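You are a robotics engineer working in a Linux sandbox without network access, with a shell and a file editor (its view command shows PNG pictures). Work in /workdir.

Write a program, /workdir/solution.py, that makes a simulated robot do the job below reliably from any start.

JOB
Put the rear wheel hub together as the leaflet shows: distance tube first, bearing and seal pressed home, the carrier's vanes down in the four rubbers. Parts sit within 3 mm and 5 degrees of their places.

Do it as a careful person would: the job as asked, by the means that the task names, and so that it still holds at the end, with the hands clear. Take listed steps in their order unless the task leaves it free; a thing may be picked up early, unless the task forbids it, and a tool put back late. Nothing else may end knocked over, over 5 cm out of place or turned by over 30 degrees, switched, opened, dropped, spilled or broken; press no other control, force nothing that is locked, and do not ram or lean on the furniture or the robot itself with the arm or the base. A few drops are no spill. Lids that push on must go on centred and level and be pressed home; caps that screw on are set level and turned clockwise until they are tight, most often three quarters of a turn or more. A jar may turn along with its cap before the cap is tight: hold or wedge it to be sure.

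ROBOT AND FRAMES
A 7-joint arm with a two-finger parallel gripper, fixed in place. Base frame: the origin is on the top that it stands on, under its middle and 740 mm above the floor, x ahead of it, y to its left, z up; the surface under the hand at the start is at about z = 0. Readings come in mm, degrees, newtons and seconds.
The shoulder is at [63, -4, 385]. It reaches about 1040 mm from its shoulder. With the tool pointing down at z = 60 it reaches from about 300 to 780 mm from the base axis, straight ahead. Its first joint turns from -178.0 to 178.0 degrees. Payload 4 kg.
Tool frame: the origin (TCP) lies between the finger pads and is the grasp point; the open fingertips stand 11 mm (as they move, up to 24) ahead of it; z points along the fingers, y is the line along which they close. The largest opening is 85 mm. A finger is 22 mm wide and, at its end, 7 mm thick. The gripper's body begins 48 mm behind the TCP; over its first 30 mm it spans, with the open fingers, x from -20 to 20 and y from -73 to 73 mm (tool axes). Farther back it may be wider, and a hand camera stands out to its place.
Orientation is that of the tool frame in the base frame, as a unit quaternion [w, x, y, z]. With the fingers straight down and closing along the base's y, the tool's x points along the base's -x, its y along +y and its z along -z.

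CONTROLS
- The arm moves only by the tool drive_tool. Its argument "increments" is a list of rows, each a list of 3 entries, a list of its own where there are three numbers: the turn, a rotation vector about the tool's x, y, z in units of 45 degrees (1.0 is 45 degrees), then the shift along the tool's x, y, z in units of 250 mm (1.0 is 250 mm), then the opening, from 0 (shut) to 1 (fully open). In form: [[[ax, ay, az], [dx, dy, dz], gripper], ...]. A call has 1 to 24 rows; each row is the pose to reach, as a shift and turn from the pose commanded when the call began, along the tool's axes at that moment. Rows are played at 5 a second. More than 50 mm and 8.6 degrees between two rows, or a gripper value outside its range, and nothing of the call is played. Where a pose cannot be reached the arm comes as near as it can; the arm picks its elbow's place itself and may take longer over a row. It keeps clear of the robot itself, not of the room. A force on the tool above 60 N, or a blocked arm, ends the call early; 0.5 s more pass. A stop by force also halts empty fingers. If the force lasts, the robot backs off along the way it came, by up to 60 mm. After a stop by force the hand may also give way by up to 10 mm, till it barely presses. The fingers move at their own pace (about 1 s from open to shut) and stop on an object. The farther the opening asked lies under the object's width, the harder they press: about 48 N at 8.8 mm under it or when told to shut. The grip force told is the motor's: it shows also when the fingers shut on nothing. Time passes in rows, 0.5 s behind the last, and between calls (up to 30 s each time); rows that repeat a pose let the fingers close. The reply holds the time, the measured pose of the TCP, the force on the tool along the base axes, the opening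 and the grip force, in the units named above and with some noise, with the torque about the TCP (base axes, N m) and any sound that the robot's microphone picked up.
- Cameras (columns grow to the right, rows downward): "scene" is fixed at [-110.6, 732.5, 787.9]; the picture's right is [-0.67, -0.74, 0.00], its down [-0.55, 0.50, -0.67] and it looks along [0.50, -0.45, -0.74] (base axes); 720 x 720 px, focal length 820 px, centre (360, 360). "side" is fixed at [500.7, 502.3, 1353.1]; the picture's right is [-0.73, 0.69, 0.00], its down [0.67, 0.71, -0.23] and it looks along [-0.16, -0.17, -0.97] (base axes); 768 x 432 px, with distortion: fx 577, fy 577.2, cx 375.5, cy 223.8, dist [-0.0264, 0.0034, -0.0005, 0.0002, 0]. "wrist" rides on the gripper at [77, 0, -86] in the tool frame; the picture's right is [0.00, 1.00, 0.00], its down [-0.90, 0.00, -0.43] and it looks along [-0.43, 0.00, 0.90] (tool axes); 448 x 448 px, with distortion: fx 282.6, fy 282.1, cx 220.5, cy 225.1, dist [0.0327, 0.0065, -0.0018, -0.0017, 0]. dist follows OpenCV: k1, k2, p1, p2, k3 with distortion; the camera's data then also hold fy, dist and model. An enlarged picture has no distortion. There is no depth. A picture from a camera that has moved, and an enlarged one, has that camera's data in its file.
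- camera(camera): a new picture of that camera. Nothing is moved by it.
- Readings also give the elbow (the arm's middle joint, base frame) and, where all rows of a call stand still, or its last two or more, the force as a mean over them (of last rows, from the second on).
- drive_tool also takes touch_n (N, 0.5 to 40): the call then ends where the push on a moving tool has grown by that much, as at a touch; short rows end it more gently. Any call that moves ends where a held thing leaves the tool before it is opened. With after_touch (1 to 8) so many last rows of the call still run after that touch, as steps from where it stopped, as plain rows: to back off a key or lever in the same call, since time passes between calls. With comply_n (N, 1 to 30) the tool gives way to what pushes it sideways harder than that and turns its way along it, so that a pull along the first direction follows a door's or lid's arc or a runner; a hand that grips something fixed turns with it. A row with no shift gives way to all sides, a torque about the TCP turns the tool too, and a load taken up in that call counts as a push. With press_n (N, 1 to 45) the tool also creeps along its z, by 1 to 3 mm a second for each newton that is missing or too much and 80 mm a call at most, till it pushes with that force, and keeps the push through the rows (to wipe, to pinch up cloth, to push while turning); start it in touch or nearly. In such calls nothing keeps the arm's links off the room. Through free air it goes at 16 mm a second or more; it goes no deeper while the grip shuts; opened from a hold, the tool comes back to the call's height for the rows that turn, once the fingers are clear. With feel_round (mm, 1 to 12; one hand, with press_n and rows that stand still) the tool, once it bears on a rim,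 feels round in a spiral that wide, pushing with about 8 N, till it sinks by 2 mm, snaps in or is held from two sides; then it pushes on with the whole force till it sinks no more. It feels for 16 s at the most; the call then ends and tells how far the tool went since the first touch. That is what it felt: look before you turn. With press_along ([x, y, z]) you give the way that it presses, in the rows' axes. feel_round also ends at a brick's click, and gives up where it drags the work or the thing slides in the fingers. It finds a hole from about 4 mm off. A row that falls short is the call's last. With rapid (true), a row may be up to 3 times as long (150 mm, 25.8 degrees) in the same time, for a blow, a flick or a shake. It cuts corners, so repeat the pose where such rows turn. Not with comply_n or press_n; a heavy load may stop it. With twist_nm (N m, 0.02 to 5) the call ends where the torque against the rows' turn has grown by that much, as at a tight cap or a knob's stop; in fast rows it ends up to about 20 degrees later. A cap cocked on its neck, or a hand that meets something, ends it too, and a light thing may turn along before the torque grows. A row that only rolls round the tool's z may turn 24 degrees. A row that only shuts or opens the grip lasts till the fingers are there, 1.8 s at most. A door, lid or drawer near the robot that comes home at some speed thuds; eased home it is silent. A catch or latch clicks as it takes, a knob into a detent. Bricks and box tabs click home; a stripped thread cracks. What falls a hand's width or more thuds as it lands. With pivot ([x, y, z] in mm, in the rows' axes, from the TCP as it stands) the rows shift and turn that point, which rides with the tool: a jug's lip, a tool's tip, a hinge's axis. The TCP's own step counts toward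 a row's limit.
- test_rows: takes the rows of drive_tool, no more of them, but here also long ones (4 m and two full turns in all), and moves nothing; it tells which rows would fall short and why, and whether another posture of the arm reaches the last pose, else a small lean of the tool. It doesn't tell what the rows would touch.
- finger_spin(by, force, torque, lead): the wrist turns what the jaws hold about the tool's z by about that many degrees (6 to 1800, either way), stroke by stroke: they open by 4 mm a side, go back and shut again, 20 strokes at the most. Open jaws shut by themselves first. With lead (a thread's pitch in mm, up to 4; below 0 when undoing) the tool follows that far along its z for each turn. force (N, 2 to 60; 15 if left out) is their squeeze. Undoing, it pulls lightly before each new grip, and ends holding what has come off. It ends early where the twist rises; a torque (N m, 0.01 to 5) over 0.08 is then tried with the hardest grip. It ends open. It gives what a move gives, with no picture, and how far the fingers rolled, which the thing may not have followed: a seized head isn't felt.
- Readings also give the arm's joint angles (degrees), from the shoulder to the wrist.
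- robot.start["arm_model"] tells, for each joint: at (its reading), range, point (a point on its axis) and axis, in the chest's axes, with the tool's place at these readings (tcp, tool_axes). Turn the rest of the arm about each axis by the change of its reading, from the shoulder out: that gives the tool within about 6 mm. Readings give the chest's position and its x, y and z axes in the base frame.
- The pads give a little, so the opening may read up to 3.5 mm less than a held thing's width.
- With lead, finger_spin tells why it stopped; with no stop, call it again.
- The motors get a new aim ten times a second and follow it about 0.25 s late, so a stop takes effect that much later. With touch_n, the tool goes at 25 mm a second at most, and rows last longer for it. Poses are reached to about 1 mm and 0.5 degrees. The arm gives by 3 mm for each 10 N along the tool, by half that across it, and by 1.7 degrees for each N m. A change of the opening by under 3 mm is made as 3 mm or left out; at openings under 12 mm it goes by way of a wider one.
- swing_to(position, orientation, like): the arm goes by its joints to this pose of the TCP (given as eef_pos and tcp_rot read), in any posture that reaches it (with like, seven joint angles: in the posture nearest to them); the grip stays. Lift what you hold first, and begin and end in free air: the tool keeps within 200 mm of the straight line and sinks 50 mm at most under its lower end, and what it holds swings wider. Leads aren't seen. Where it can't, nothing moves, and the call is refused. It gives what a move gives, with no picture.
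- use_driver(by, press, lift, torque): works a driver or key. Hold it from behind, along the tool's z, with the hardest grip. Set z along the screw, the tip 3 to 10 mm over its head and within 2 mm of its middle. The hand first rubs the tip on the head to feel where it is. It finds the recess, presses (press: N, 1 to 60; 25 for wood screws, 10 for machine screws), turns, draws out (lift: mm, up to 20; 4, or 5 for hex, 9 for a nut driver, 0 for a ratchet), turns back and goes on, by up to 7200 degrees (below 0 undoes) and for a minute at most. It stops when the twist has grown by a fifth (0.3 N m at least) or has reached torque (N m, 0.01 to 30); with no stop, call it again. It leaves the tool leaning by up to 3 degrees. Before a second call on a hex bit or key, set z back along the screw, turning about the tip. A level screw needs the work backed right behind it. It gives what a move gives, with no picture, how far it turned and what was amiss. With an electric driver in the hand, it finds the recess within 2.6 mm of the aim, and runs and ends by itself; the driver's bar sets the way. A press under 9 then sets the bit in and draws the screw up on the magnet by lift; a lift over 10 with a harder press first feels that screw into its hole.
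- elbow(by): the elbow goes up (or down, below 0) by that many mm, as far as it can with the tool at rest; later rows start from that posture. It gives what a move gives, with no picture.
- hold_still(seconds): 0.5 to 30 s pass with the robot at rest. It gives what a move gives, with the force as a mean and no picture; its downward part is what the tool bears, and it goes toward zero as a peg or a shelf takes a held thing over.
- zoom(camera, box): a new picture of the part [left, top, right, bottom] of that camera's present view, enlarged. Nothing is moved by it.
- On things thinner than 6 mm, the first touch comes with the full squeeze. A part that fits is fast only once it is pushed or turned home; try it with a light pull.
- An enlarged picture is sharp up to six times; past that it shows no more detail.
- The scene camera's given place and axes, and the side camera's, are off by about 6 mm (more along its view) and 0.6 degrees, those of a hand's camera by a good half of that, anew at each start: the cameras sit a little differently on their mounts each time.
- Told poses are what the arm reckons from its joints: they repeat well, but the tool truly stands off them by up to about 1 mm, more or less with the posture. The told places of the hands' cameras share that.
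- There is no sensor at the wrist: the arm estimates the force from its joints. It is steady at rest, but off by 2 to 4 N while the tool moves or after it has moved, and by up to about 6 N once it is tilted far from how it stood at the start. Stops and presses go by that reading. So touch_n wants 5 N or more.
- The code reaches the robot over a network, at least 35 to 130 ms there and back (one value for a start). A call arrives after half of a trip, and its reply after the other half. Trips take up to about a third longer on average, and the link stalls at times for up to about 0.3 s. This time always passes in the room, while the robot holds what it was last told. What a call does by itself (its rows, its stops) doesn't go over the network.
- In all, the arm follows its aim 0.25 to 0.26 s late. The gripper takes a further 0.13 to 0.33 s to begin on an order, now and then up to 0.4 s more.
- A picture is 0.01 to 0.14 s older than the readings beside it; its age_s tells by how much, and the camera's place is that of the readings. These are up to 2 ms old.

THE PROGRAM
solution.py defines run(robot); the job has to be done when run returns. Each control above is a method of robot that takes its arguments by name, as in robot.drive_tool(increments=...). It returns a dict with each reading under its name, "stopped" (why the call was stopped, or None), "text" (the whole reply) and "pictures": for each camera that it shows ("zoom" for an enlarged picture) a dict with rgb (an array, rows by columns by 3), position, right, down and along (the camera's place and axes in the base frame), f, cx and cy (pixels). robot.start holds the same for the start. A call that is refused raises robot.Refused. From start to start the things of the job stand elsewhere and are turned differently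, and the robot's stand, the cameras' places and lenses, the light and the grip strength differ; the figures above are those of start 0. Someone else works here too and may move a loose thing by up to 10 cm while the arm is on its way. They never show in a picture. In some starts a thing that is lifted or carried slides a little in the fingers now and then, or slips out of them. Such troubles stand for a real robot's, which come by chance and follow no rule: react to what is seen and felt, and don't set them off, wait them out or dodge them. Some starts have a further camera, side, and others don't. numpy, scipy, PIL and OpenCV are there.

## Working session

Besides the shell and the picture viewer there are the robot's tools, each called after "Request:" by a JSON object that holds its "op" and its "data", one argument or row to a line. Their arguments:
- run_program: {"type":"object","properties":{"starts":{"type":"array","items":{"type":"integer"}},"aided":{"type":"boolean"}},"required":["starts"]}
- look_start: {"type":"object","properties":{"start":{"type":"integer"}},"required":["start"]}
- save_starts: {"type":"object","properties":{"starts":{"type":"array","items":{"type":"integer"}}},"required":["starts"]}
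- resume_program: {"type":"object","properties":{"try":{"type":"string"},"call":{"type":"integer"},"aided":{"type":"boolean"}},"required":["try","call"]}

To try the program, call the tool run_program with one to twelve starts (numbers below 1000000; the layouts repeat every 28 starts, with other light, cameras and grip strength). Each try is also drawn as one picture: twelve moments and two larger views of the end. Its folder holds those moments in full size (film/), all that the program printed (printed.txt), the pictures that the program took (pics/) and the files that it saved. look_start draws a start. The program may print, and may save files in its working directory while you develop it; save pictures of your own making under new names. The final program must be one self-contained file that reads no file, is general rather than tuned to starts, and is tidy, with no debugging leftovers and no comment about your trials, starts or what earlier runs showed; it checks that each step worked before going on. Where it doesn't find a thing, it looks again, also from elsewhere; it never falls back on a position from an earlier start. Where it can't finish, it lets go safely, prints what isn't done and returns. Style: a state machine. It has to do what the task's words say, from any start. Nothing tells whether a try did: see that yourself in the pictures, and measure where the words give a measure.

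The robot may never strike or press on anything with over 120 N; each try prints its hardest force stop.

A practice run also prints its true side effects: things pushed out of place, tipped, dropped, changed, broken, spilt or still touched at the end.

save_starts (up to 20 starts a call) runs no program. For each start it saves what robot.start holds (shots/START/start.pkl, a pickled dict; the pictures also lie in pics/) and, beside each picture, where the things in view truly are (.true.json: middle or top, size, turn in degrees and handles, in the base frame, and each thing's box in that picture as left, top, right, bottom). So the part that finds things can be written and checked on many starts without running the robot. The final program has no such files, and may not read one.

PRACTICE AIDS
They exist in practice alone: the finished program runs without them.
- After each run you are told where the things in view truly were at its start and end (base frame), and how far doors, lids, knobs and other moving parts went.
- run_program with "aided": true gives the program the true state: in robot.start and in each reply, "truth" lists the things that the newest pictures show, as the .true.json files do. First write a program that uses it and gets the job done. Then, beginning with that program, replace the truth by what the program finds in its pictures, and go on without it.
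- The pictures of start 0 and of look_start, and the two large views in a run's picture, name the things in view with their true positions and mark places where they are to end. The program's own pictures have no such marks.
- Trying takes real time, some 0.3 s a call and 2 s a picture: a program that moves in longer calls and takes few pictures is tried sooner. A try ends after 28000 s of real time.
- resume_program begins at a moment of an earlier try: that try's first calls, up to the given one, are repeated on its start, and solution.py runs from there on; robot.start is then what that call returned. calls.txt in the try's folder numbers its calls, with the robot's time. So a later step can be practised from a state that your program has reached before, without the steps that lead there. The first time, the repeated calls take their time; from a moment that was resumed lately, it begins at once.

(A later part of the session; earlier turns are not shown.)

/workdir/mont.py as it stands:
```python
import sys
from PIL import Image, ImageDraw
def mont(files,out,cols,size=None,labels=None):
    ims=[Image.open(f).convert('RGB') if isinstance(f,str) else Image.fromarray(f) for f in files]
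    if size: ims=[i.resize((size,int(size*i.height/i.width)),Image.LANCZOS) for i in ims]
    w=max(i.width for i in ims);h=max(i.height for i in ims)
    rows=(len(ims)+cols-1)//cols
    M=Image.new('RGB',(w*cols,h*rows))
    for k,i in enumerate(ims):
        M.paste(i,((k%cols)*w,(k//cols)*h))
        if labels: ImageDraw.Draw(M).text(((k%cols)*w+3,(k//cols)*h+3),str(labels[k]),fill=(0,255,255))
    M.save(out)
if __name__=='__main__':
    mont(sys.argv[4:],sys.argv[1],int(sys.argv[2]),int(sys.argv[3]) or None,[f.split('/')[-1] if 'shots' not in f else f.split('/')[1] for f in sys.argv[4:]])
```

View /workdir/runs/044_start15/film.png

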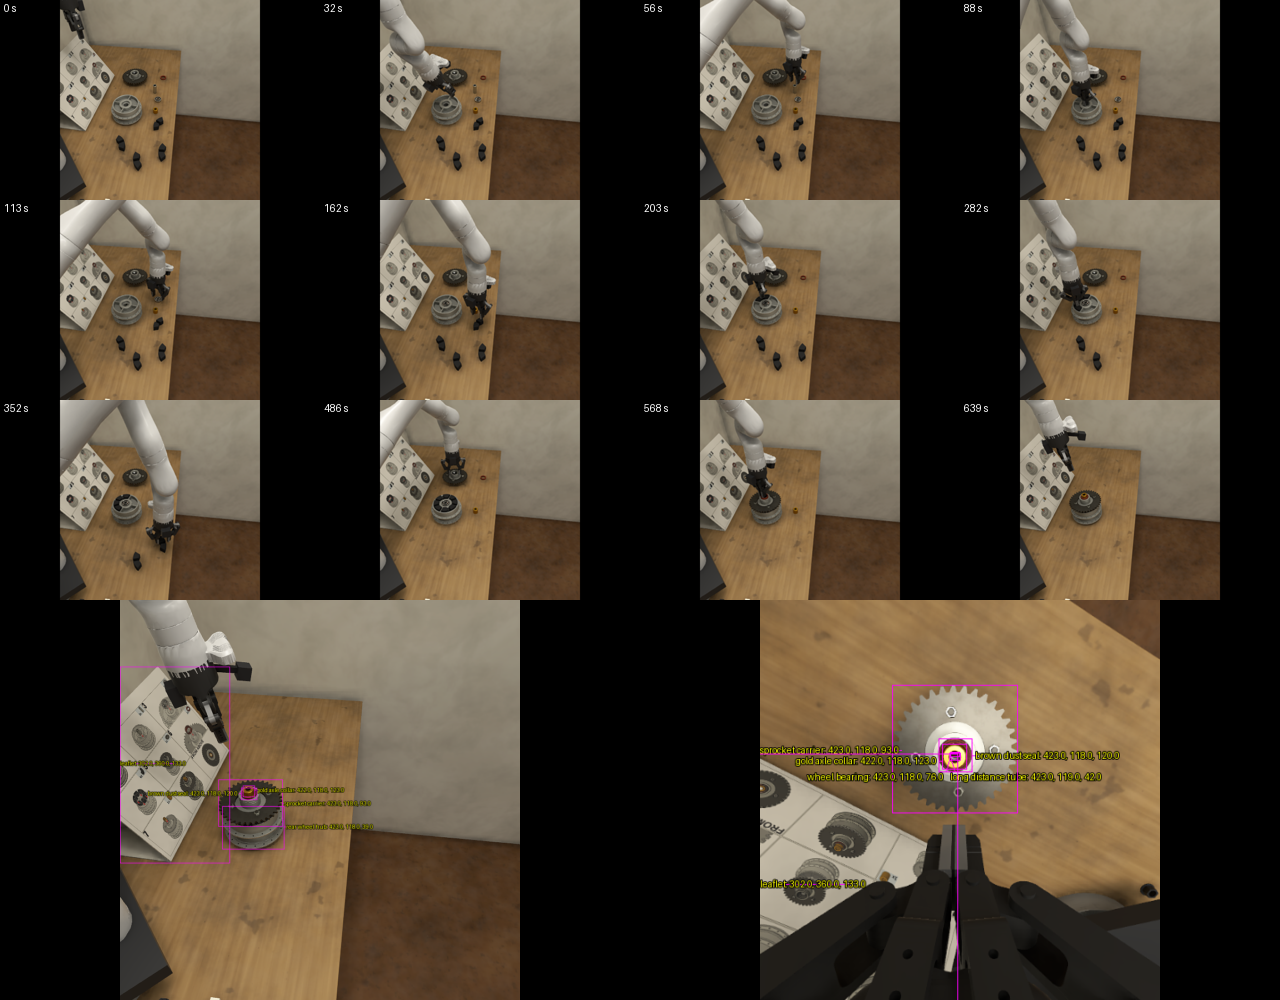

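Request:
{"op": "run_program", "data": {
  "starts": [21,22,23,24,25,26,27]
}}

```text
start 21: the program ran to its end; ended at 624 s after 460 calls; force stops 0; side effects: none; picture: runs/045_start21/film.png
truly, at the start (base frame, mm): rear wheel hub middle [377.0, -258.0, 39.0], turned -8.0 degrees; long distance tube middle [449.0, -84.0, 28.0], turned 109.0 degrees; sprocket carrier middle [616.0, -181.0, 27.0], turned 34.0 degrees; gold axle collar middle [81.0, -223.0, 13.0], turned 57.0 degrees; black damper rubber middle [208.0, -184.0, 14.0], turned -112.0 degrees; black damper rubber middle [76.0, -162.0, 14.0], turned -90.0 degrees; black damper rubber middle [183.0, -306.0, 14.0], turned -153.0 degrees; black damper rubber middle [330.0, -125.0, 14.0], turned 51.0 degrees; wheel bearing middle [674.0, -351.0, 6.0], turned 50.0 degrees; brown dust seal middle [551.0, -369.0, 5.0], turned 172.0 degrees
truly, at the end (base frame, mm): rear wheel hub middle [377.0, -258.0, 39.0], turned -8.0 degrees; long distance tube middle [377.0, -258.0, 42.0], turned 131.0 degrees; sprocket carrier middle [378.0, -258.0, 93.0], turned -8.0 degrees; gold axle collar middle [378.0, -258.0, 123.0], turned 108.0 degrees; black damper rubber middle [372.0, -298.0, 72.0], turned -98.0 degrees; black damper rubber middle [417.0, -264.0, 72.0], turned -9.0 degrees; black damper rubber middle [337.0, -253.0, 72.0], turned 173.0 degrees; black damper rubber middle [383.0, -218.0, 72.0], turned 82.0 degrees; wheel bearing middle [377.0, -258.0, 76.0], turned 43.0 degrees; brown dust seal middle [378.0, -258.0, 120.0], turned 170.0 degrees; leaflet middle [442.0, 61.0, 133.0], turned -5.0 degrees
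The distance tube is in its place.
The bearing is in its place.
The rubber is in its place.
The rubber is in its place.
The rubber is in its place.
The rubber is in its place.
The sprocket carrier is in its place.
The dust seal is in its place.
The collar is in its place.
The hub is put together.

start 22: the program ran to its end; ended at 708 s after 509 calls; force stops 0; side effects: none; picture: runs/045_start22/film.png
truly, at the start (base frame, mm): rear wheel hub middle [430.0, 178.0, 39.0], turned 44.0 degrees; long distance tube middle [395.0, -105.0, 28.0], turned 135.0 degrees; sprocket carrier middle [571.0, 318.0, 27.0], turned 65.0 degrees; gold axle collar middle [197.0, 112.0, 13.0], turned -44.0 degrees; black damper rubber middle [526.0, 108.0, 14.0], turned -65.0 degrees; black damper rubber middle [285.0, 83.0, 14.0], turned 61.0 degrees; black damper rubber middle [254.0, 185.0, 14.0], turned -73.0 degrees; black damper rubber middle [228.0, -1.0, 14.0], turned 88.0 degrees; wheel bearing middle [431.0, 21.0, 6.0], turned -125.0 degrees; brown dust seal middle [733.0, 286.0, 5.0], turned 150.0 degrees
truly, at the end (base frame, mm): rear wheel hub middle [430.0, 178.0, 39.0], turned 44.0 degrees; long distance tube middle [430.0, 178.0, 42.0], turned 177.0 degrees; sprocket carrier middle [430.0, 178.0, 93.0], turned 44.0 degrees; gold axle collar middle [430.0, 178.0, 123.0], turned -61.0 degrees; black damper rubber middle [401.0, 150.0, 72.0], turned -135.0 degrees; black damper rubber middle [402.0, 207.0, 72.0], turned 134.0 degrees; black damper rubber middle [458.0, 149.0, 72.0], turned -46.0 degrees; black damper rubber middle [459.0, 206.0, 72.0], turned 44.0 degrees; wheel bearing middle [430.0, 178.0, 76.0], turned -96.0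 degrees; brown dust seal middle [430.0, 178.0, 120.0], turned 73.0 degrees; leaflet middle [277.0, 421.0, 133.0], turned 44.0 degrees
The distance tube is in its place.
The bearing is in its place.
The rubber is in its place.
The rubber is in its place.
The rubber is in its place.
The rubber is in its place.
The sprocket carrier is in its place.
The dust seal is in its place.
The collar is in its place.
The hub is put together.

start 23: the program ran to its end; ended at 929 s after 678 calls; force stops 0; side effects: none; picture: runs/045_start23/film.png
truly, at the start (base frame, mm): rear wheel hub middle [474.0, -172.0, 39.0], turned -157.0 degrees; long distance tube middle [336.0, -274.0, 28.0], turned -178.0 degrees; sprocket carrier middle [764.0, -164.0, 27.0], turned -154.0 degrees; gold axle collar middle [151.0, -370.0, 13.0], turned -66.0 degrees; black damper rubber middle [262.0, -313.0, 14.0], turned -95.0 degrees; black damper rubber middle [86.0, -195.0, 14.0], turned -9.0 degrees; black damper rubber middle [292.0, -118.0, 14.0], turned -74.0 degrees; black damper rubber middle [244.0, -207.0, 14.0], turned -174.0 degrees; wheel bearing middle [721.0, -396.0, 6.0], turned 177.0 degrees; brown dust seal middle [449.0, -339.0, 5.0], turned -154.0 degrees; leaflet middle [402.0, 54.0, 133.0], turned 4.0 degrees
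truly, at the end (base frame, mm): rear wheel hub middle [474.0, -172.0, 39.0], turned -157.0 degrees; long distance tube middle [474.0, -173.0, 42.0], turned -154.0 degrees; sprocket carrier middle [474.0, -173.0, 93.0], turned -157.0 degrees; gold axle collar middle [474.0, -173.0, 123.0], turned -128.0 degrees; black damper rubber middle [490.0, -210.0, 72.0], turned -67.0 degrees; black damper rubber middle [458.0, -135.0, 72.0], turned 113.0 degrees; black damper rubber middle [437.0, -188.0, 72.0], turned -157.0 degrees; black damper rubber middle [511.0, -157.0, 72.0], turned 23.0 degrees; wheel bearing middle [474.0, -172.0, 76.0], turned -180.0 degrees; brown dust seal middle [474.0, -173.0, 120.0], turned -137.0 degrees; leaflet middle [402.0, 54.0, 133.0], turned 4.0 degrees
The distance tube is in its place.
Setback in take: it is not in the fingers.
Setback in carry: it is not in the fingers.
The bearing is in its place.
The rubber is in its place.
The rubber is in its place.
Setback in align: it is not in the fingers.
The rubber is in its place.
The rubber is in its place.
The sprocket carrier is in its place.
The dust seal is in its place.
Setback in carry: it is not in the fingers.
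Setback in press_home: the fingers do not feel it in its seat.
The collar is in its place.
The hub is put together.

start 24: the program ran to its end; ended at 666 s after 489 calls; force stops 0; side effects: none; picture: runs/045_start24/film.png
truly, at the start (base frame, mm): rear wheel hub middle [427.0, 117.0, 39.0], turned -9.0 degrees; long distance tube middle [779.0, 303.0, 28.0], turned -46.0 degrees; sprocket carrier middle [636.0, 450.0, 27.0], turned -62.0 degrees; gold axle collar middle [333.0, -27.0, 13.0], turned 14.0 degrees; black damper rubber middle [384.0, -79.0, 14.0], turned 85.0 degrees; black damper rubber middle [503.0, -17.0, 14.0], turned 128.0 degrees; black damper rubber middle [667.0, 129.0, 14.0], turned -81.0 degrees; black damper rubber middle [263.0, 14.0, 14.0], turned -98.0 degrees; wheel bearing middle [585.0, 23.0, 6.0], turned -113.0 degrees; brown dust seal middle [621.0, 244.0, 5.0], turned 124.0 degrees; leaflet middle [266.0, 295.0, 133.0], turned 50.0 degrees
truly, at the end (base frame, mm): rear wheel hub middle [427.0, 117.0, 39.0], turned -9.0 degrees; long distance tube middle [427.0, 117.0, 42.0], turned -29.0 degrees; sprocket carrier middle [427.0, 117.0, 93.0], turned -99.0 degrees; gold axle collar middle [426.0, 117.0, 123.0], turned 35.0 degrees; black damper rubber middle [387.0, 123.0, 72.0], turned 171.0 degrees; black damper rubber middle [433.0, 157.0, 72.0], turned 81.0 degrees; black damper rubber middle [467.0, 111.0, 72.0], turned -8.0 degrees; black damper rubber middle [421.0, 77.0, 72.0], turned -98.0 degrees; wheel bearing middle [427.0, 117.0, 76.0], turned -68.0 degrees; brown dust seal middle [427.0, 117.0, 120.0], turned 112.0 degrees; leaflet middle [266.0, 295.0, 133.0], turned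 50.0 degrees
The distance tube is in its place.
Setback in approach: it is no longer where it was.
The bearing is in its place.
The rubber is in its place.
The rubber is in its place.
The rubber is in its place.
The rubber is in its place.
The sprocket carrier is in its place.
The dust seal is in its place.
The collar is in its place.
The hub is put together.

start 25: the program ran to its end; ended at 583 s after 410 calls; force stops 0; side effects: none; picture: runs/045_start25/film.png
truly, at the start (base frame, mm): rear wheel hub middle [372.0, -187.0, 39.0], turned -132.0 degrees; long distance tube middle [813.0, -374.0, 28.0], turned 151.0 degrees; sprocket carrier middle [760.0, -212.0, 27.0], turned 0.0 degrees; gold axle collar middle [511.0, -129.0, 13.0], turned -54.0 degrees; black damper rubber middle [569.0, -276.0, 14.0], turned -31.0 degrees; black damper rubber middle [424.0, -368.0, 14.0], turned 137.0 degrees; black damper rubber middle [168.0, -215.0, 14.0], turned -8.0 degrees; black damper rubber middle [324.0, -374.0, 14.0], turned 137.0 degrees; wheel bearing middle [629.0, -162.0, 6.0], turned -167.0 degrees; brown dust seal middle [559.0, -354.0, 5.0], turned 155.0 degrees; leaflet middle [371.0, 59.0, 133.0], turned -5.0 degrees
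truly, at the end (base frame, mm): rear wheel hub middle [372.0, -187.0, 39.0], turned -132.0 degrees; long distance tube middle [371.0, -187.0, 42.0], turned -67.0 degrees; sprocket carrier middle [372.0, -187.0, 93.0], turned -42.0 degrees; gold axle collar middle [372.0, -187.0, 123.0], turned -66.0 degrees; black damper rubber middle [345.0, -217.0, 72.0], turned -132.0 degrees; black damper rubber middle [402.0, -214.0, 72.0], turned -42.0 degrees; black damper rubber middle [399.0, -158.0, 72.0], turned 47.0 degrees; black damper rubber middle [342.0, -160.0, 72.0], turned 137.0 degrees; wheel bearing middle [372.0, -187.0, 76.0], turned -134.0 degrees; brown dust seal middle [372.0, -187.0, 120.0], turned 152.0 degrees; leaflet middle [371.0, 59.0, 133.0], turned -5.0 degrees
The distance tube is in its place.
The bearing is in its place.
The rubber is in its place.
The rubber is in its place.
The rubber is in its place.
The rubber is in its place.
The sprocket carrier is in its place.
The dust seal is in its place.
The collar is in its place.
The hub is put together.

start 26: the program ran to its end; ended at 625 s after 486 calls; force stops 0; side effects: none; picture: runs/045_start26/film.png
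truly, at the start (base frame, mm): rear wheel hub middle [266.0, 458.0, 39.0], turned 81.0 degrees; long distance tube middle [244.0, 592.0, 28.0], turned -131.0 degrees; sprocket carrier middle [266.0, 697.0, 27.0], turned 2.0 degrees; gold axle collar middle [266.0, 334.0, 13.0], turned -77.0 degrees; black damper rubber middle [351.0, 251.0, 14.0], turned 75.0 degrees; black damper rubber middle [145.0, 276.0, 14.0], turned -152.0 degrees; black damper rubber middle [383.0, 97.0, 14.0], turned 2.0 degrees; black damper rubber middle [256.0, 222.0, 14.0], turned 63.0 degrees; wheel bearing middle [390.0, 365.0, 6.0], turned 95.0 degrees; brown dust seal middle [411.0, 543.0, 5.0], turned -81.0 degrees
truly, at the end (base frame, mm): rear wheel hub middle [266.0, 458.0, 39.0], turned 81.0 degrees; long distance tube middle [266.0, 457.0, 42.0], turned -171.0 degrees; sprocket carrier middle [266.0, 459.0, 93.0], turned -99.0 degrees; gold axle collar middle [267.0, 459.0, 123.0], turned -70.0 degrees; black damper rubber middle [273.0, 498.0, 72.0], turned 80.0 degrees; black damper rubber middle [227.0, 465.0, 72.0], turned 171.0 degrees; black damper rubber middle [260.0, 419.0, 72.0], turned -99.0 degrees; black damper rubber middle [306.0, 452.0, 72.0], turned -9.0 degrees; wheel bearing middle [266.0, 458.0, 76.0], turned 117.0 degrees; brown dust seal middle [266.0, 459.0, 120.0], turned -81.0 degrees; leaflet middle [-51.0, 562.0, 133.0], turned 91.0 degrees
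The distance tube is in its place.
Setback in carry: it is not in the fingers.
The bearing is in its place.
The rubber is in its place.
The rubber is in its place.
The rubber is in its place.
The rubber is in its place.
Setback in carry: it is not in the fingers.
The sprocket carrier is in its place.
The dust seal is in its place.
The collar is in its place.
The hub is put together.

start 27: the program ran to its end; ended at 930 s after 638 calls; force stops 0; side effects: none; picture: runs/045_start27/film.png
truly, at the start (base frame, mm): rear wheel hub middle [482.0, 148.0, 39.0], turned 44.0 degrees; long distance tube middle [627.0, 154.0, 28.0], turned 72.0 degrees; sprocket carrier middle [570.0, 355.0, 27.0], turned -40.0 degrees; gold axle collar middle [401.0, 266.0, 13.0], turned -38.0 degrees; black damper rubber middle [324.0, 184.0, 14.0], turned -9.0 degrees; black damper rubber middle [592.0, 76.0, 14.0], turned 93.0 degrees; black damper rubber middle [412.0, -136.0, 14.0], turned 105.0 degrees; black damper rubber middle [289.0, -192.0, 14.0], turned 150.0 degrees; wheel bearing middle [674.0, 476.0, 6.0], turned -90.0 degrees; brown dust seal middle [807.0, 324.0, 5.0], turned 102.0 degrees
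truly, at the end (base frame, mm): rear wheel hub middle [482.0, 148.0, 39.0], turned 44.0 degrees; long distance tube middle [482.0, 148.0, 42.0], turned 69.0 degrees; sprocket carrier middle [482.0, 148.0, 93.0], turned -45.0 degrees; gold axle collar middle [483.0, 149.0, 123.0], turned -23.0 degrees; black damper rubber middle [511.0, 120.0, 72.0], turned -45.0 degrees; black damper rubber middle [454.0, 177.0, 72.0], turned 134.0 degrees; black damper rubber middle [512.0, 177.0, 72.0], turned 44.0 degrees; black damper rubber middle [454.0, 120.0, 72.0], turned -135.0 degrees; wheel bearing middle [482.0, 148.0, 76.0], turned -104.0 degrees; brown dust seal middle [482.0, 148.0, 120.0], turned 104.0 degrees; leaflet middle [314.0, 415.0, 133.0], turned 39.0 degrees
The distance tube is in its place.
The bearing is in its place.
The rubber is in its place.
The rubber is in its place.
The rubber is in its place.
Setback in align: it is not in the fingers.
The rubber is in its place.
The sprocket carrier is in its place.
The dust seal is in its place.
Setback in take: it is not in the fingers.
Setback in press_home: the fingers do not feel it in its seat.
The collar is in its place.
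The hub is put together.
```

Request:
{"op": "run_program", "data": {
  "starts": [42,43,44,45,46,47,48,49,50,51,53,54]
}}

```text
start 42: the program ran to its end; ended at 750 s after 547 calls; force stops 0; side effects: none; picture: runs/046_start42/film.png
truly, at the start (base frame, mm): rear wheel hub middle [402.0, -166.0, 39.0], turned 172.0 degrees; long distance tube middle [548.0, -184.0, 28.0], turned 69.0 degrees; sprocket carrier middle [223.0, -173.0, 27.0], turned -176.0 degrees; gold axle collar middle [621.0, -19.0, 13.0], turned -155.0 degrees; black damper rubber middle [540.0, 24.0, 14.0], turned -105.0 degrees; black damper rubber middle [699.0, 22.0, 14.0], turned -92.0 degrees; black damper rubber middle [700.0, -161.0, 14.0], turned 115.0 degrees; black damper rubber middle [568.0, -116.0, 14.0], turned -132.0 degrees; wheel bearing middle [354.0, 38.0, 6.0], turned -10.0 degrees; brown dust seal middle [248.0, 34.0, 5.0], turned -15.0 degrees; leaflet middle [412.0, -437.0, 133.0], turned -178.0 degrees
truly, at the end (base frame, mm): rear wheel hub middle [403.0, -166.0, 39.0], turned 172.0 degrees; long distance tube middle [402.0, -166.0, 42.0], turned 47.0 degrees; sprocket carrier middle [402.0, -166.0, 93.0], turned 172.0 degrees; gold axle collar middle [403.0, -166.0, 123.0], turned -179.0 degrees; black damper rubber middle [443.0, -171.0, 72.0], turned -7.0 degrees; black damper rubber middle [363.0, -160.0, 72.0], turned 172.0 degrees; black damper rubber middle [409.0, -126.0, 72.0], turned 82.0 degrees; black damper rubber middle [397.0, -206.0, 72.0], turned -98.0 degrees; wheel bearing middle [403.0, -166.0, 76.0], turned -32.0 degrees; brown dust seal middle [402.0, -166.0, 120.0], turned -58.0 degrees; leaflet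 middle [412.0, -437.0, 133.0], turned -178.0 degrees
The distance tube is in its place.
The bearing is nowhere to be seen.
The bearing is in its place.
The rubber is in its place.
The rubber is in its place.
The rubber is in its place.
The rubber is in its place.
Setback in take: it is not in the fingers.
The sprocket carrier is in its place.
The dust seal is in its place.
The collar is in its place.
The hub is put together.

start 43: the program ran to its end; ended at 658 s after 447 calls; force stops 0; side effects: none; picture: runs/046_start43/film.png
truly, at the start (base frame, mm): rear wheel hub middle [422.0, 116.0, 39.0], turned 171.0 degrees; long distance tube middle [624.0, 159.0, 28.0], turned 7.0 degrees; sprocket carrier middle [601.0, 323.0, 27.0], turned 135.0 degrees; gold axle collar middle [540.0, 41.0, 13.0], turned 155.0 degrees; black damper rubber middle [421.0, -163.0, 14.0], turned 138.0 degrees; black damper rubber middle [308.0, -20.0, 14.0], turned -13.0 degrees; black damper rubber middle [499.0, -34.0, 14.0], turned 109.0 degrees; black damper rubber middle [318.0, -131.0, 14.0], turned 154.0 degrees; wheel bearing middle [601.0, 100.0, 6.0], turned -48.0 degrees; brown dust seal middle [740.0, 231.0, 5.0], turned -103.0 degrees
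truly, at the end (base frame, mm): rear wheel hub middle [422.0, 116.0, 39.0], turned 171.0 degrees; long distance tube middle [422.0, 116.0, 42.0], turned 11.0 degrees; sprocket carrier middle [422.0, 116.0, 93.0], turned 80.0 degrees; gold axle collar middle [422.0, 116.0, 123.0], turned 176.0 degrees; black damper rubber middle [462.0, 110.0, 72.0], turned -9.0 degrees; black damper rubber middle [416.0, 76.0, 72.0], turned -99.0 degrees; black damper rubber middle [429.0, 156.0, 72.0], turned 80.0 degrees; black damper rubber middle [382.0, 123.0, 72.0], turned 171.0 degrees; wheel bearing middle [422.0, 116.0, 76.0], turned -43.0 degrees; brown dust seal middle [422.0, 116.0, 120.0], turned -139.0 degrees; leaflet middle [302.0, 360.0, 133.0], turned 43.0 degrees
The distance tube is in its place.
The bearing is in its place.
The rubber is in its place.
The rubber is in its place.
The rubber is in its place.
The rubber is in its place.
The sprocket carrier is in its place.
The dust seal is in its place.
The collar is in its place.
The hub is put together.

start 44: the program ran to its end; ended at 1025 s after 785 calls; force stops 0; side effects: hub damper0 on the floor; picture: runs/046_start44/film.png
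truly, at the start (base frame, mm): rear wheel hub middle [505.0, 121.0, 39.0], turned -142.0 degrees; long distance tube middle [652.0, 145.0, 28.0], turned -24.0 degrees; sprocket carrier middle [641.0, 338.0, 27.0], turned 123.0 degrees; gold axle collar middle [382.0, 68.0, 13.0], turned 3.0 degrees; black damper rubber middle [427.0, -13.0, 14.0], turned -62.0 degrees; black damper rubber middle [371.0, -113.0, 14.0], turned -34.0 degrees; black damper rubber middle [283.0, -221.0, 14.0], turned 9.0 degrees; black damper rubber middle [318.0, 18.0, 14.0], turned 158.0 degrees; wheel bearing middle [679.0, 50.0, 6.0], turned -143.0 degrees; brown dust seal middle [603.0, 195.0, 5.0], turned -26.0 degrees; leaflet middle [284.0, 398.0, 133.0], turned 35.0 degrees
truly, at the end (base frame, mm): rear wheel hub middle [505.0, 121.0, 39.0], turned -142.0 degrees; long distance tube middle [506.0, 121.0, 42.0], turned -27.0 degrees; sprocket carrier middle [641.0, 338.0, 27.0], turned 123.0 degrees; gold axle collar middle [382.0, 68.0, 13.0], turned 3.0 degrees; black damper rubber middle [1376.0, -857.0, -726.0], turned -82.0 degrees; black damper rubber middle [530.0, 89.0, 72.0], turned -51.0 degrees; black damper rubber middle [537.0, 146.0, 72.0], turned 38.0 degrees; black damper rubber middle [481.0, 153.0, 72.0], turned 128.0 degrees; wheel bearing middle [505.0, 121.0, 76.0], turned -133.0 degrees; brown dust seal middle [603.0, 195.0, 5.0], turned -26.0 degrees; leaflet middle [284.0, 398.0, 133.0], turned 35.0 degrees
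Setback in calibrate: the views of the hub do not agree.
The distance tube is in its place.
The bearing is in its place.
Setback in carry: it is not in the fingers.
The rubber is in its place.
The rubber is in its place.
Setback in carry: it is not in the fingers.
The rubber is in its place.
The rubber is nowhere to be seen.
The rubber is nowhere to be seen.
The rubber is nowhere to be seen.
Not done: rubber, sprocket carrier, dust seal, collar.

start 45: the program ran to its end; ended at 896 s after 663 calls; force stops 0; side effects: none; picture: runs/046_start45/film.png
truly, at the start (base frame, mm): rear wheel hub middle [435.0, 189.0, 39.0], turned 47.0 degrees; long distance tube middle [358.0, -24.0, 28.0], turned 136.0 degrees; sprocket carrier middle [612.0, 392.0, 27.0], turned 147.0 degrees; gold axle collar middle [518.0, -19.0, 13.0], turned -114.0 degrees; black damper rubber middle [293.0, 137.0, 14.0], turned 60.0 degrees; black damper rubber middle [324.0, 48.0, 14.0], turned -38.0 degrees; black damper rubber middle [579.0, 116.0, 14.0], turned -169.0 degrees; black damper rubber middle [419.0, 15.0, 14.0], turned -84.0 degrees; wheel bearing middle [510.0, 74.0, 6.0], turned -50.0 degrees; brown dust seal middle [679.0, 207.0, 5.0], turned 106.0 degrees; leaflet middle [272.0, 370.0, 133.0], turned 50.0 degrees
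truly, at the end (base frame, mm): rear wheel hub middle [435.0, 189.0, 39.0], turned 47.0 degrees; long distance tube middle [434.0, 190.0, 42.0], turned -151.0 degrees; sprocket carrier middle [435.0, 189.0, 93.0], turned 137.0 degrees; gold axle collar middle [435.0, 189.0, 123.0], turned -79.0 degrees; black damper rubber middle [406.0, 217.0, 72.0], turned 136.0 degrees; black damper rubber middle [465.0, 162.0, 72.0], turned -43.0 degrees; black damper rubber middle [463.0, 219.0, 72.0], turned 46.0 degrees; black damper rubber middle [408.0, 160.0, 72.0], turned -133.0 degrees; wheel bearing middle [435.0, 189.0, 76.0], turned -19.0 degrees; brown dust seal middle [435.0, 189.0, 120.0], turned 117.0 degrees; leaflet middle [272.0, 370.0, 133.0], turned 50.0 degrees
Setback in carry: it is not in the fingers.
The distance tube is in its place.
The bearing is in its place.
The rubber is in its place.
Setback in align: it is not in the fingers.
The rubber is in its place.
The rubber is in its place.
Setback in carry: it cannot be made out in the hand.
Setback in carry: it cannot be made out in the hand.
The rubber is in its place.
The sprocket carrier is in its place.
The dust seal is in its place.
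Setback in take: it is not in the fingers.
Setback in press_home: the fingers do not feel it in its seat.
The collar is in its place.
The hub is put together.

start 46: the program ran to its end; ended at 672 s after 500 calls; force stops 0; side effects: none; picture: runs/046_start46/film.png
truly, at the start (base frame, mm): rear wheel hub middle [488.0, -261.0, 39.0], turned 166.0 degrees; long distance tube middle [340.0, -280.0, 28.0], turned -50.0 degrees; sprocket carrier middle [716.0, -280.0, 27.0], turned -71.0 degrees; gold axle collar middle [411.0, -120.0, 13.0], turned -152.0 degrees; black damper rubber middle [500.0, -412.0, 14.0], turned 158.0 degrees; black damper rubber middle [236.0, -302.0, 14.0], turned 16.0 degrees; black damper rubber middle [305.0, -173.0, 14.0], turned -1.0 degrees; black damper rubber middle [160.0, -210.0, 14.0], turned -161.0 degrees; wheel bearing middle [724.0, -414.0, 6.0], turned -97.0 degrees; brown dust seal middle [537.0, -133.0, 5.0], turned -19.0 degrees
truly, at the end (base frame, mm): rear wheel hub middle [488.0, -261.0, 39.0], turned 166.0 degrees; long distance tube middle [487.0, -261.0, 42.0], turned -42.0 degrees; sprocket carrier middle [488.0, -262.0, 93.0], turned -104.0 degrees; gold axle collar middle [488.0, -262.0, 123.0], turned -150.0 degrees; black damper rubber middle [478.0, -300.0, 72.0], turned -104.0 degrees; black damper rubber middle [527.0, -272.0, 72.0], turned -15.0 degrees; black damper rubber middle [498.0, -222.0, 72.0], turned 76.0 degrees; black damper rubber middle [449.0, -252.0, 72.0], turned 166.0 degrees; wheel bearing middle [488.0, -261.0, 76.0], turned -135.0 degrees; brown dust seal middle [488.0, -262.0, 120.0], turned -2.0 degrees; leaflet middle [442.0, 47.0, 133.0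], turned -6.0 degrees
Setback in calibrate: the hub is not where it was.
The distance tube is in its place.
The bearing is in its place.
The rubber is in its place.
The rubber is in its place.
The rubber is in its place.
The rubber is in its place.
Setback in take: it is not in the fingers.
The sprocket carrier is in its place.
The dust seal is in its place.
The collar is in its place.
The hub is put together.

start 47: the program ran to its end; ended at 161 s after 126 calls; force stops 0; side effects: none; picture: runs/046_start47/film.png
truly, at the start (base frame, mm): rear wheel hub middle [159.0, 407.0, 39.0], turned 89.0 degrees; long distance tube middle [274.0, 326.0, 28.0], turned 178.0 degrees; sprocket carrier middle [159.0, 585.0, 27.0], turned -178.0 degrees; gold axle collar middle [349.0, 405.0, 13.0], turned 38.0 degrees; black damper rubber middle [293.0, 238.0, 14.0], turned -42.0 degrees; black damper rubber middle [193.0, 24.0, 14.0], turned 94.0 degrees; black damper rubber middle [119.0, 238.0, 14.0], turned 88.0 degrees; black damper rubber middle [183.0, 159.0, 14.0], turned -121.0 degrees; wheel bearing middle [289.0, 544.0, 6.0], turned -91.0 degrees; brown dust seal middle [196.0, 765.0, 5.0], turned -80.0 degrees; leaflet middle [-83.0, 485.0, 133.0], turned 104.0 degrees
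truly, at the end (base frame, mm): rear wheel hub middle [159.0, 407.0, 39.0], turned 89.0 degrees; long distance tube middle [274.0, 326.0, 28.0], turned 178.0 degrees; sprocket carrier middle [159.0, 585.0, 27.0], turned -178.0 degrees; gold axle collar middle [349.0, 405.0, 13.0], turned 38.0 degrees; black damper rubber middle [293.0, 238.0, 14.0], turned -42.0 degrees; black damper rubber middle [193.0, 24.0, 14.0], turned 94.0 degrees; black damper rubber middle [119.0, 238.0, 14.0], turned 88.0 degrees; black damper rubber middle [183.0, 159.0, 14.0], turned -121.0 degrees; wheel bearing middle [289.0, 544.0, 6.0], turned -91.0 degrees; brown dust seal middle [196.0, 765.0, 5.0], turned -80.0 degrees; leaflet middle [-83.0, 485.0, 133.0], turned 104.0 degrees
Setback in calibrate: the hub is not where it was.
Setback in calibrate: the hub is not where it was.
Setback in calibrate: the hub is not where it was.
Setback in calibrate: the hub is not where it was.
Setback in calibrate: the hub is not where it was.
Setback in calibrate: the hub is not where it was.
Setback in calibrate: the hub is not where it was.
Setback in calibrate: the hub is not where it was.
Setback in calibrate: the hub is not where it was.
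Not done: distance tube, bearing, rubber, rubber, rubber, rubber, sprocket carrier, dust seal, collar.

start 48: the program ran to its end; ended at 626 s after 455 calls; force stops 0; side effects: none; picture: runs/046_start48/film.png
truly, at the start (base frame, mm): rear wheel hub middle [457.0, 202.0, 39.0], turned 144.0 degrees; long distance tube middle [812.0, 361.0, 28.0], turned -26.0 degrees; sprocket carrier middle [595.0, 343.0, 27.0], turned 53.0 degrees; gold axle collar middle [425.0, 13.0, 13.0], turned 17.0 degrees; black damper rubber middle [413.0, -68.0, 14.0], turned 74.0 degrees; black damper rubber middle [315.0, 42.0, 14.0], turned 59.0 degrees; black damper rubber middle [273.0, -115.0, 14.0], turned 94.0 degrees; black damper rubber middle [173.0, 49.0, 14.0], turned -66.0 degrees; wheel bearing middle [723.0, 187.0, 6.0], turned -5.0 degrees; brown dust seal middle [592.0, 160.0, 5.0], turned -111.0 degrees; leaflet middle [275.0, 402.0, 133.0], turned 36.0 degrees
truly, at the end (base frame, mm): rear wheel hub middle [457.0, 202.0, 39.0], turned 144.0 degrees; long distance tube middle [457.0, 202.0, 42.0], turned -32.0 degrees; sprocket carrier middle [457.0, 203.0, 93.0], turned 54.0 degrees; gold axle collar middle [457.0, 203.0, 123.0], turned 39.0 degrees; black damper rubber middle [481.0, 235.0, 72.0], turned 53.0 degrees; black damper rubber middle [424.0, 226.0, 72.0], turned 144.0 degrees; black damper rubber middle [433.0, 170.0, 72.0], turned -126.0 degrees; black damper rubber middle [490.0, 179.0, 72.0], turned -35.0 degrees; wheel bearing middle [457.0, 202.0, 76.0], turned 5.0 degrees; brown dust seal middle [457.0, 203.0, 120.0], turned -97.0 degrees; leaflet middle [275.0, 402.0, 133.0], turned 36.0 degrees
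The distance tube is in its place.
The bearing is in its place.
The rubber is in its place.
The rubber is in its place.
The rubber is in its place.
The rubber is in its place.
The sprocket carrier is in its place.
The dust seal is in its place.
The collar is in its place.
The hub is put together.

start 49: the program ran to its end; ended at 278 s after 204 calls; force stops 0; side effects: none; picture: runs/046_start49/film.png
truly, at the start (base frame, mm): rear wheel hub middle [377.0, -258.0, 39.0], turned -8.0 degrees; long distance tube middle [449.0, -84.0, 28.0], turned 109.0 degrees; sprocket carrier middle [616.0, -181.0, 27.0], turned 34.0 degrees; gold axle collar middle [81.0, -223.0, 13.0], turned 57.0 degrees; black damper rubber middle [208.0, -184.0, 14.0], turned -112.0 degrees; black damper rubber middle [76.0, -162.0, 14.0], turned -90.0 degrees; black damper rubber middle [183.0, -306.0, 14.0], turned -153.0 degrees; black damper rubber middle [330.0, -125.0, 14.0], turned 51.0 degrees; wheel bearing middle [674.0, -351.0, 6.0], turned 50.0 degrees; brown dust seal middle [551.0, -369.0, 5.0], turned 172.0 degrees; leaflet middle [444.0, 69.0, 133.0], turned -3.0 degrees
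truly, at the end (base frame, mm): rear wheel hub middle [377.0, -258.0, 39.0], turned -8.0 degrees; long distance tube middle [449.0, -84.0, 28.0], turned 109.0 degrees; sprocket carrier middle [616.0, -181.0, 27.0], turned 34.0 degrees; gold axle collar middle [81.0, -223.0, 13.0], turned 57.0 degrees; black damper rubber middle [208.0, -184.0, 14.0], turned -112.0 degrees; black damper rubber middle [76.0, -162.0, 14.0], turned -90.0 degrees; black damper rubber middle [183.0, -306.0, 14.0], turned -153.0 degrees; black damper rubber middle [330.0, -125.0, 14.0], turned 51.0 degrees; wheel bearing middle [674.0, -351.0, 6.0], turned 50.0 degrees; brown dust seal middle [551.0, -369.0, 5.0], turned 172.0 degrees; leaflet middle [444.0, 69.0, 133.0], turned -3.0 degrees
Setback in calibrate: the hub is not where it was.
Setback in calibrate: the hub is not where it was.
Setback in calibrate: the hub is not where it was.
Setback in calibrate: the hub is not where it was.
Setback in calibrate: the hub is not where it was.
Setback in calibrate: the hub is not where it was.
Setback in calibrate: the hub is not where it was.
Setback in calibrate: the hub is not where it was.
Setback in calibrate: the hub is not where it was.
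Not done: distance tube, bearing, rubber, rubber, rubber, rubber, sprocket carrier, dust seal, collar.

start 50: the program ran to its end; ended at 984 s after 749 calls; force stops 0; side effects: hub damper1 on the floor; hub damper3 on the floor; picture: runs/046_start50/film.png
truly, at the start (base frame, mm): rear wheel hub middle [430.0, 178.0, 39.0], turned 44.0 degrees; long distance tube middle [395.0, -105.0, 28.0], turned 135.0 degrees; sprocket carrier middle [571.0, 318.0, 27.0], turned 65.0 degrees; gold axle collar middle [197.0, 112.0, 13.0], turned -44.0 degrees; black damper rubber middle [526.0, 108.0, 14.0], turned -65.0 degrees; black damper rubber middle [285.0, 83.0, 14.0], turned 61.0 degrees; black damper rubber middle [254.0, 185.0, 14.0], turned -73.0 degrees; black damper rubber middle [228.0, -1.0, 14.0], turned 88.0 degrees; wheel bearing middle [431.0, 21.0, 6.0], turned -125.0 degrees; brown dust seal middle [733.0, 286.0, 5.0], turned 150.0 degrees
truly, at the end (base frame, mm): rear wheel hub middle [430.0, 178.0, 39.0], turned 44.0 degrees; long distance tube middle [430.0, 178.0, 42.0], turned 176.0 degrees; sprocket carrier middle [571.0, 318.0, 27.0], turned 65.0 degrees; gold axle collar middle [197.0, 112.0, 13.0], turned -44.0 degrees; black damper rubber middle [402.0, 207.0, 72.0], turned 134.0 degrees; black damper rubber middle [-558.0, -236.0, -725.0], turned -164.0 degrees; black damper rubber middle [458.0, 149.0, 72.0], turned -46.0 degrees; black damper rubber middle [199.0, -603.0, -725.0], turned 97.0 degrees; wheel bearing middle [430.0, 178.0, 76.0], turned -98.0 degrees; brown dust seal middle [733.0, 286.0, 5.0], turned 150.0 degrees
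The distance tube is in its place.
The bearing is in its place.
Setback in carry: it is not in the fingers.
The rubber is in its place.
The rubber is in its place.
The rubber is nowhere to be seen.
The rubber is nowhere to be seen.
The rubber is nowhere to be seen.
Not done: rubber, rubber, sprocket carrier, dust seal, collar.

start 51: the program ran to its end; ended at 643 s after 466 calls; force stops 0; side effects: none; picture: runs/046_start51/film.png
truly, at the start (base frame, mm): rear wheel hub middle [474.0, -172.0, 39.0], turned -157.0 degrees; long distance tube middle [336.0, -274.0, 28.0], turned -178.0 degrees; sprocket carrier middle [764.0, -164.0, 27.0], turned -154.0 degrees; gold axle collar middle [151.0, -370.0, 13.0], turned -66.0 degrees; black damper rubber middle [262.0, -313.0, 14.0], turned -94.0 degrees; black damper rubber middle [86.0, -195.0, 14.0], turned -9.0 degrees; black damper rubber middle [292.0, -118.0, 14.0], turned -74.0 degrees; black damper rubber middle [244.0, -207.0, 14.0], turned -174.0 degrees; wheel bearing middle [721.0, -395.0, 6.0], turned 177.0 degrees; brown dust seal middle [449.0, -339.0, 5.0], turned -154.0 degrees; white guide shoe middle [-30.0, -246.0, 9.0], turned 90.0 degrees
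truly, at the end (base frame, mm): rear wheel hub middle [473.0, -172.0, 39.0], turned -156.0 degrees; long distance tube middle [474.0, -172.0, 42.0], turned -155.0 degrees; sprocket carrier middle [474.0, -172.0, 93.0], turned -157.0 degrees; gold axle collar middle [474.0, -172.0, 123.0], turned -13.0 degrees; black damper rubber middle [511.0, -156.0, 72.0], turned 23.0 degrees; black damper rubber middle [458.0, -135.0, 72.0], turned 113.0 degrees; black damper rubber middle [437.0, -188.0, 72.0], turned -156.0 degrees; black damper rubber middle [490.0, -209.0, 72.0], turned -66.0 degrees; wheel bearing middle [473.0, -172.0, 76.0], turned -172.0 degrees; brown dust seal middle [474.0, -172.0, 120.0], turned -140.0 degrees; leaflet middle [402.0, 54.0, 133.0], turned 4.0 degrees
The distance tube is in its place.
The bearing is in its place.
The rubber is in its place.
The rubber is in its place.
The rubber is in its place.
The rubber is in its place.
The sprocket carrier is in its place.
The dust seal is in its place.
The collar is in its place.
The hub is put together.

start 53: the program ran to its end; ended at 586 s after 418 calls; force stops 0; side effects: none; picture: runs/046_start53/film.png
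truly, at the start (base frame, mm): rear wheel hub middle [372.0, -187.0, 39.0], turned -132.0 degrees; long distance tube middle [813.0, -374.0, 28.0], turned 151.0 degrees; sprocket carrier middle [760.0, -212.0, 27.0], turned 0.0 degrees; gold axle collar middle [511.0, -129.0, 13.0], turned -54.0 degrees; black damper rubber middle [569.0, -276.0, 14.0], turned -31.0 degrees; black damper rubber middle [424.0, -368.0, 14.0], turned 137.0 degrees; black damper rubber middle [168.0, -215.0, 14.0], turned -8.0 degrees; black damper rubber middle [324.0, -374.0, 14.0], turned 137.0 degrees; wheel bearing middle [629.0, -162.0, 6.0], turned -167.0 degrees; brown dust seal middle [559.0, -354.0, 5.0], turned 155.0 degrees; leaflet middle [371.0, 59.0, 133.0], turned -5.0 degrees
truly, at the end (base frame, mm): rear wheel hub middle [372.0, -187.0, 39.0], turned -132.0 degrees; long distance tube middle [373.0, -187.0, 42.0], turned -77.0 degrees; sprocket carrier middle [372.0, -187.0, 93.0], turned -42.0 degrees; gold axle collar middle [372.0, -187.0, 123.0], turned -67.0 degrees; black damper rubber middle [345.0, -217.0, 72.0], turned -132.0 degrees; black damper rubber middle [402.0, -214.0, 72.0], turned -42.0 degrees; black damper rubber middle [399.0, -157.0, 72.0], turned 48.0 degrees; black damper rubber middle [342.0, -160.0, 72.0], turned 137.0 degrees; wheel bearing middle [372.0, -187.0, 76.0], turned -134.0 degrees; brown dust seal middle [372.0, -187.0, 120.0], turned 151.0 degrees; leaflet middle [371.0, 59.0, 133.0], turned -5.0 degrees
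The distance tube is in its place.
The bearing is in its place.
The rubber is in its place.
The rubber is in its place.
The rubber is in its place.
The rubber is in its place.
The sprocket carrier is in its place.
The dust seal is in its place.
The collar is in its place.
The hub is put together.

start 54: the program ran to its end; ended at 577 s after 429 calls; force stops 0; side effects: none; picture: runs/046_start54/film.png
truly, at the start (base frame, mm): rear wheel hub middle [266.0, 458.0, 39.0], turned 81.0 degrees; long distance tube middle [244.0, 592.0, 28.0], turned -131.0 degrees; sprocket carrier middle [266.0, 697.0, 27.0], turned 2.0 degrees; gold axle collar middle [266.0, 334.0, 13.0], turned -77.0 degrees; black damper rubber middle [351.0, 251.0, 14.0], turned 75.0 degrees; black damper rubber middle [145.0, 276.0, 14.0], turned -152.0 degrees; black damper rubber middle [383.0, 97.0, 14.0], turned 2.0 degrees; black damper rubber middle [256.0, 221.0, 14.0], turned 63.0 degrees; wheel bearing middle [390.0, 365.0, 6.0], turned 95.0 degrees; brown dust seal middle [411.0, 543.0, 5.0], turned -81.0 degrees; white guide shoe middle [246.0, -30.0, 9.0], turned 180.0 degrees; white guide shoe middle [246.0, -80.0, 9.0], turned 180.0 degrees; white guide shoe middle [246.0, -130.0, 9.0], turned 180.0 degrees
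truly, at the end (base frame, mm): rear wheel hub middle [266.0, 458.0, 39.0], turned 81.0 degrees; long distance tube middle [267.0, 458.0, 42.0], turned -109.0 degrees; sprocket carrier middle [267.0, 459.0, 93.0], turned -10.0 degrees; gold axle collar middle [267.0, 459.0, 123.0], turned -70.0 degrees; black damper rubber middle [259.0, 419.0, 72.0], turned -100.0 degrees; black damper rubber middle [273.0, 498.0, 72.0], turned 80.0 degrees; black damper rubber middle [306.0, 452.0, 72.0], turned -9.0 degrees; black damper rubber middle [227.0, 465.0, 72.0], turned 171.0 degrees; wheel bearing middle [266.0, 458.0, 76.0], turned 117.0 degrees; brown dust seal middle [267.0, 459.0, 120.0], turned -82.0 degrees; leaflet middle [-51.0, 562.0, 133.0], turned 91.0 degrees
The distance tube is in its place.
The bearing is in its place.
The rubber is in its place.
The rubber is in its place.
The rubber is in its place.
The rubber is in its place.
The sprocket carrier is in its place.
The dust seal is in its place.
The collar is in its place.
The hub is put together.
```

```bash
cd /workdir && ls runs/046_start47/pics | head -30; sed -n 1,40p runs/046_start47/calls.txt | tr '\n' ';'; python3 mont.py /tmp/m.png 5 300 $(ls runs/046_start47/pics/*zoom*.png | head -10) $(ls runs/046_start49/pics/*zoom*.png | head -10)
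```

```text
000_scene.json
000_scene.png
000_side.json
000_side.png
000_wrist.json
000_wrist.png
001_scene.json
001_scene.png
002_wrist.json
002_wrist.png
003_zoom.json
003_zoom.png
005_zoom.json
005_zoom.png
009_zoom.json
009_zoom.png
011_zoom.json
011_zoom.png
015_zoom.json
015_zoom.png
020_zoom.json
020_zoom.png
022_zoom.json
022_zoom.png
026_zoom.json
026_zoom.png
028_zoom.json
028_zoom.png
032_zoom.json
032_zoom.png
1 0.1 s camera;2 0.2 s camera;3 0.3 s zoom;4 4.1 s drive_tool;5 4.2 s zoom;6 5.4 s drive_tool;7 6.8 s drive_tool;8 6.9 s zoom;9 8.5 s drive_tool;10 8.6 s zoom;11 12.0 s drive_tool;12 13.8 s elbow;13 13.9 s zoom;14 15.3 s drive_tool;15 16.5 s drive_tool;16 19.1 s drive_tool;17 19.2 s zoom;18 22.6 s drive_tool;19 22.6 s zoom;20 23.9 s drive_tool;21 25.3 s drive_tool;22 25.4 s zoom;23 27.0 s drive_tool;24 27.1 s zoom;25 30.5 s drive_tool;26 32.0 s elbow;27 32.1 s zoom;28 33.5 s drive_tool;29 34.7 s drive_tool;30 37.3 s drive_tool;31 37.4 s zoom;32 40.8 s drive_tool;33 40.9 s zoom;34 42.1 s drive_tool;35 43.5 s drive_tool;36 43.6 s zoom;37 45.2 s drive_tool;38 45.3 s zoom;39 48.7 s drive_tool;40 49.6 s elbow;
```

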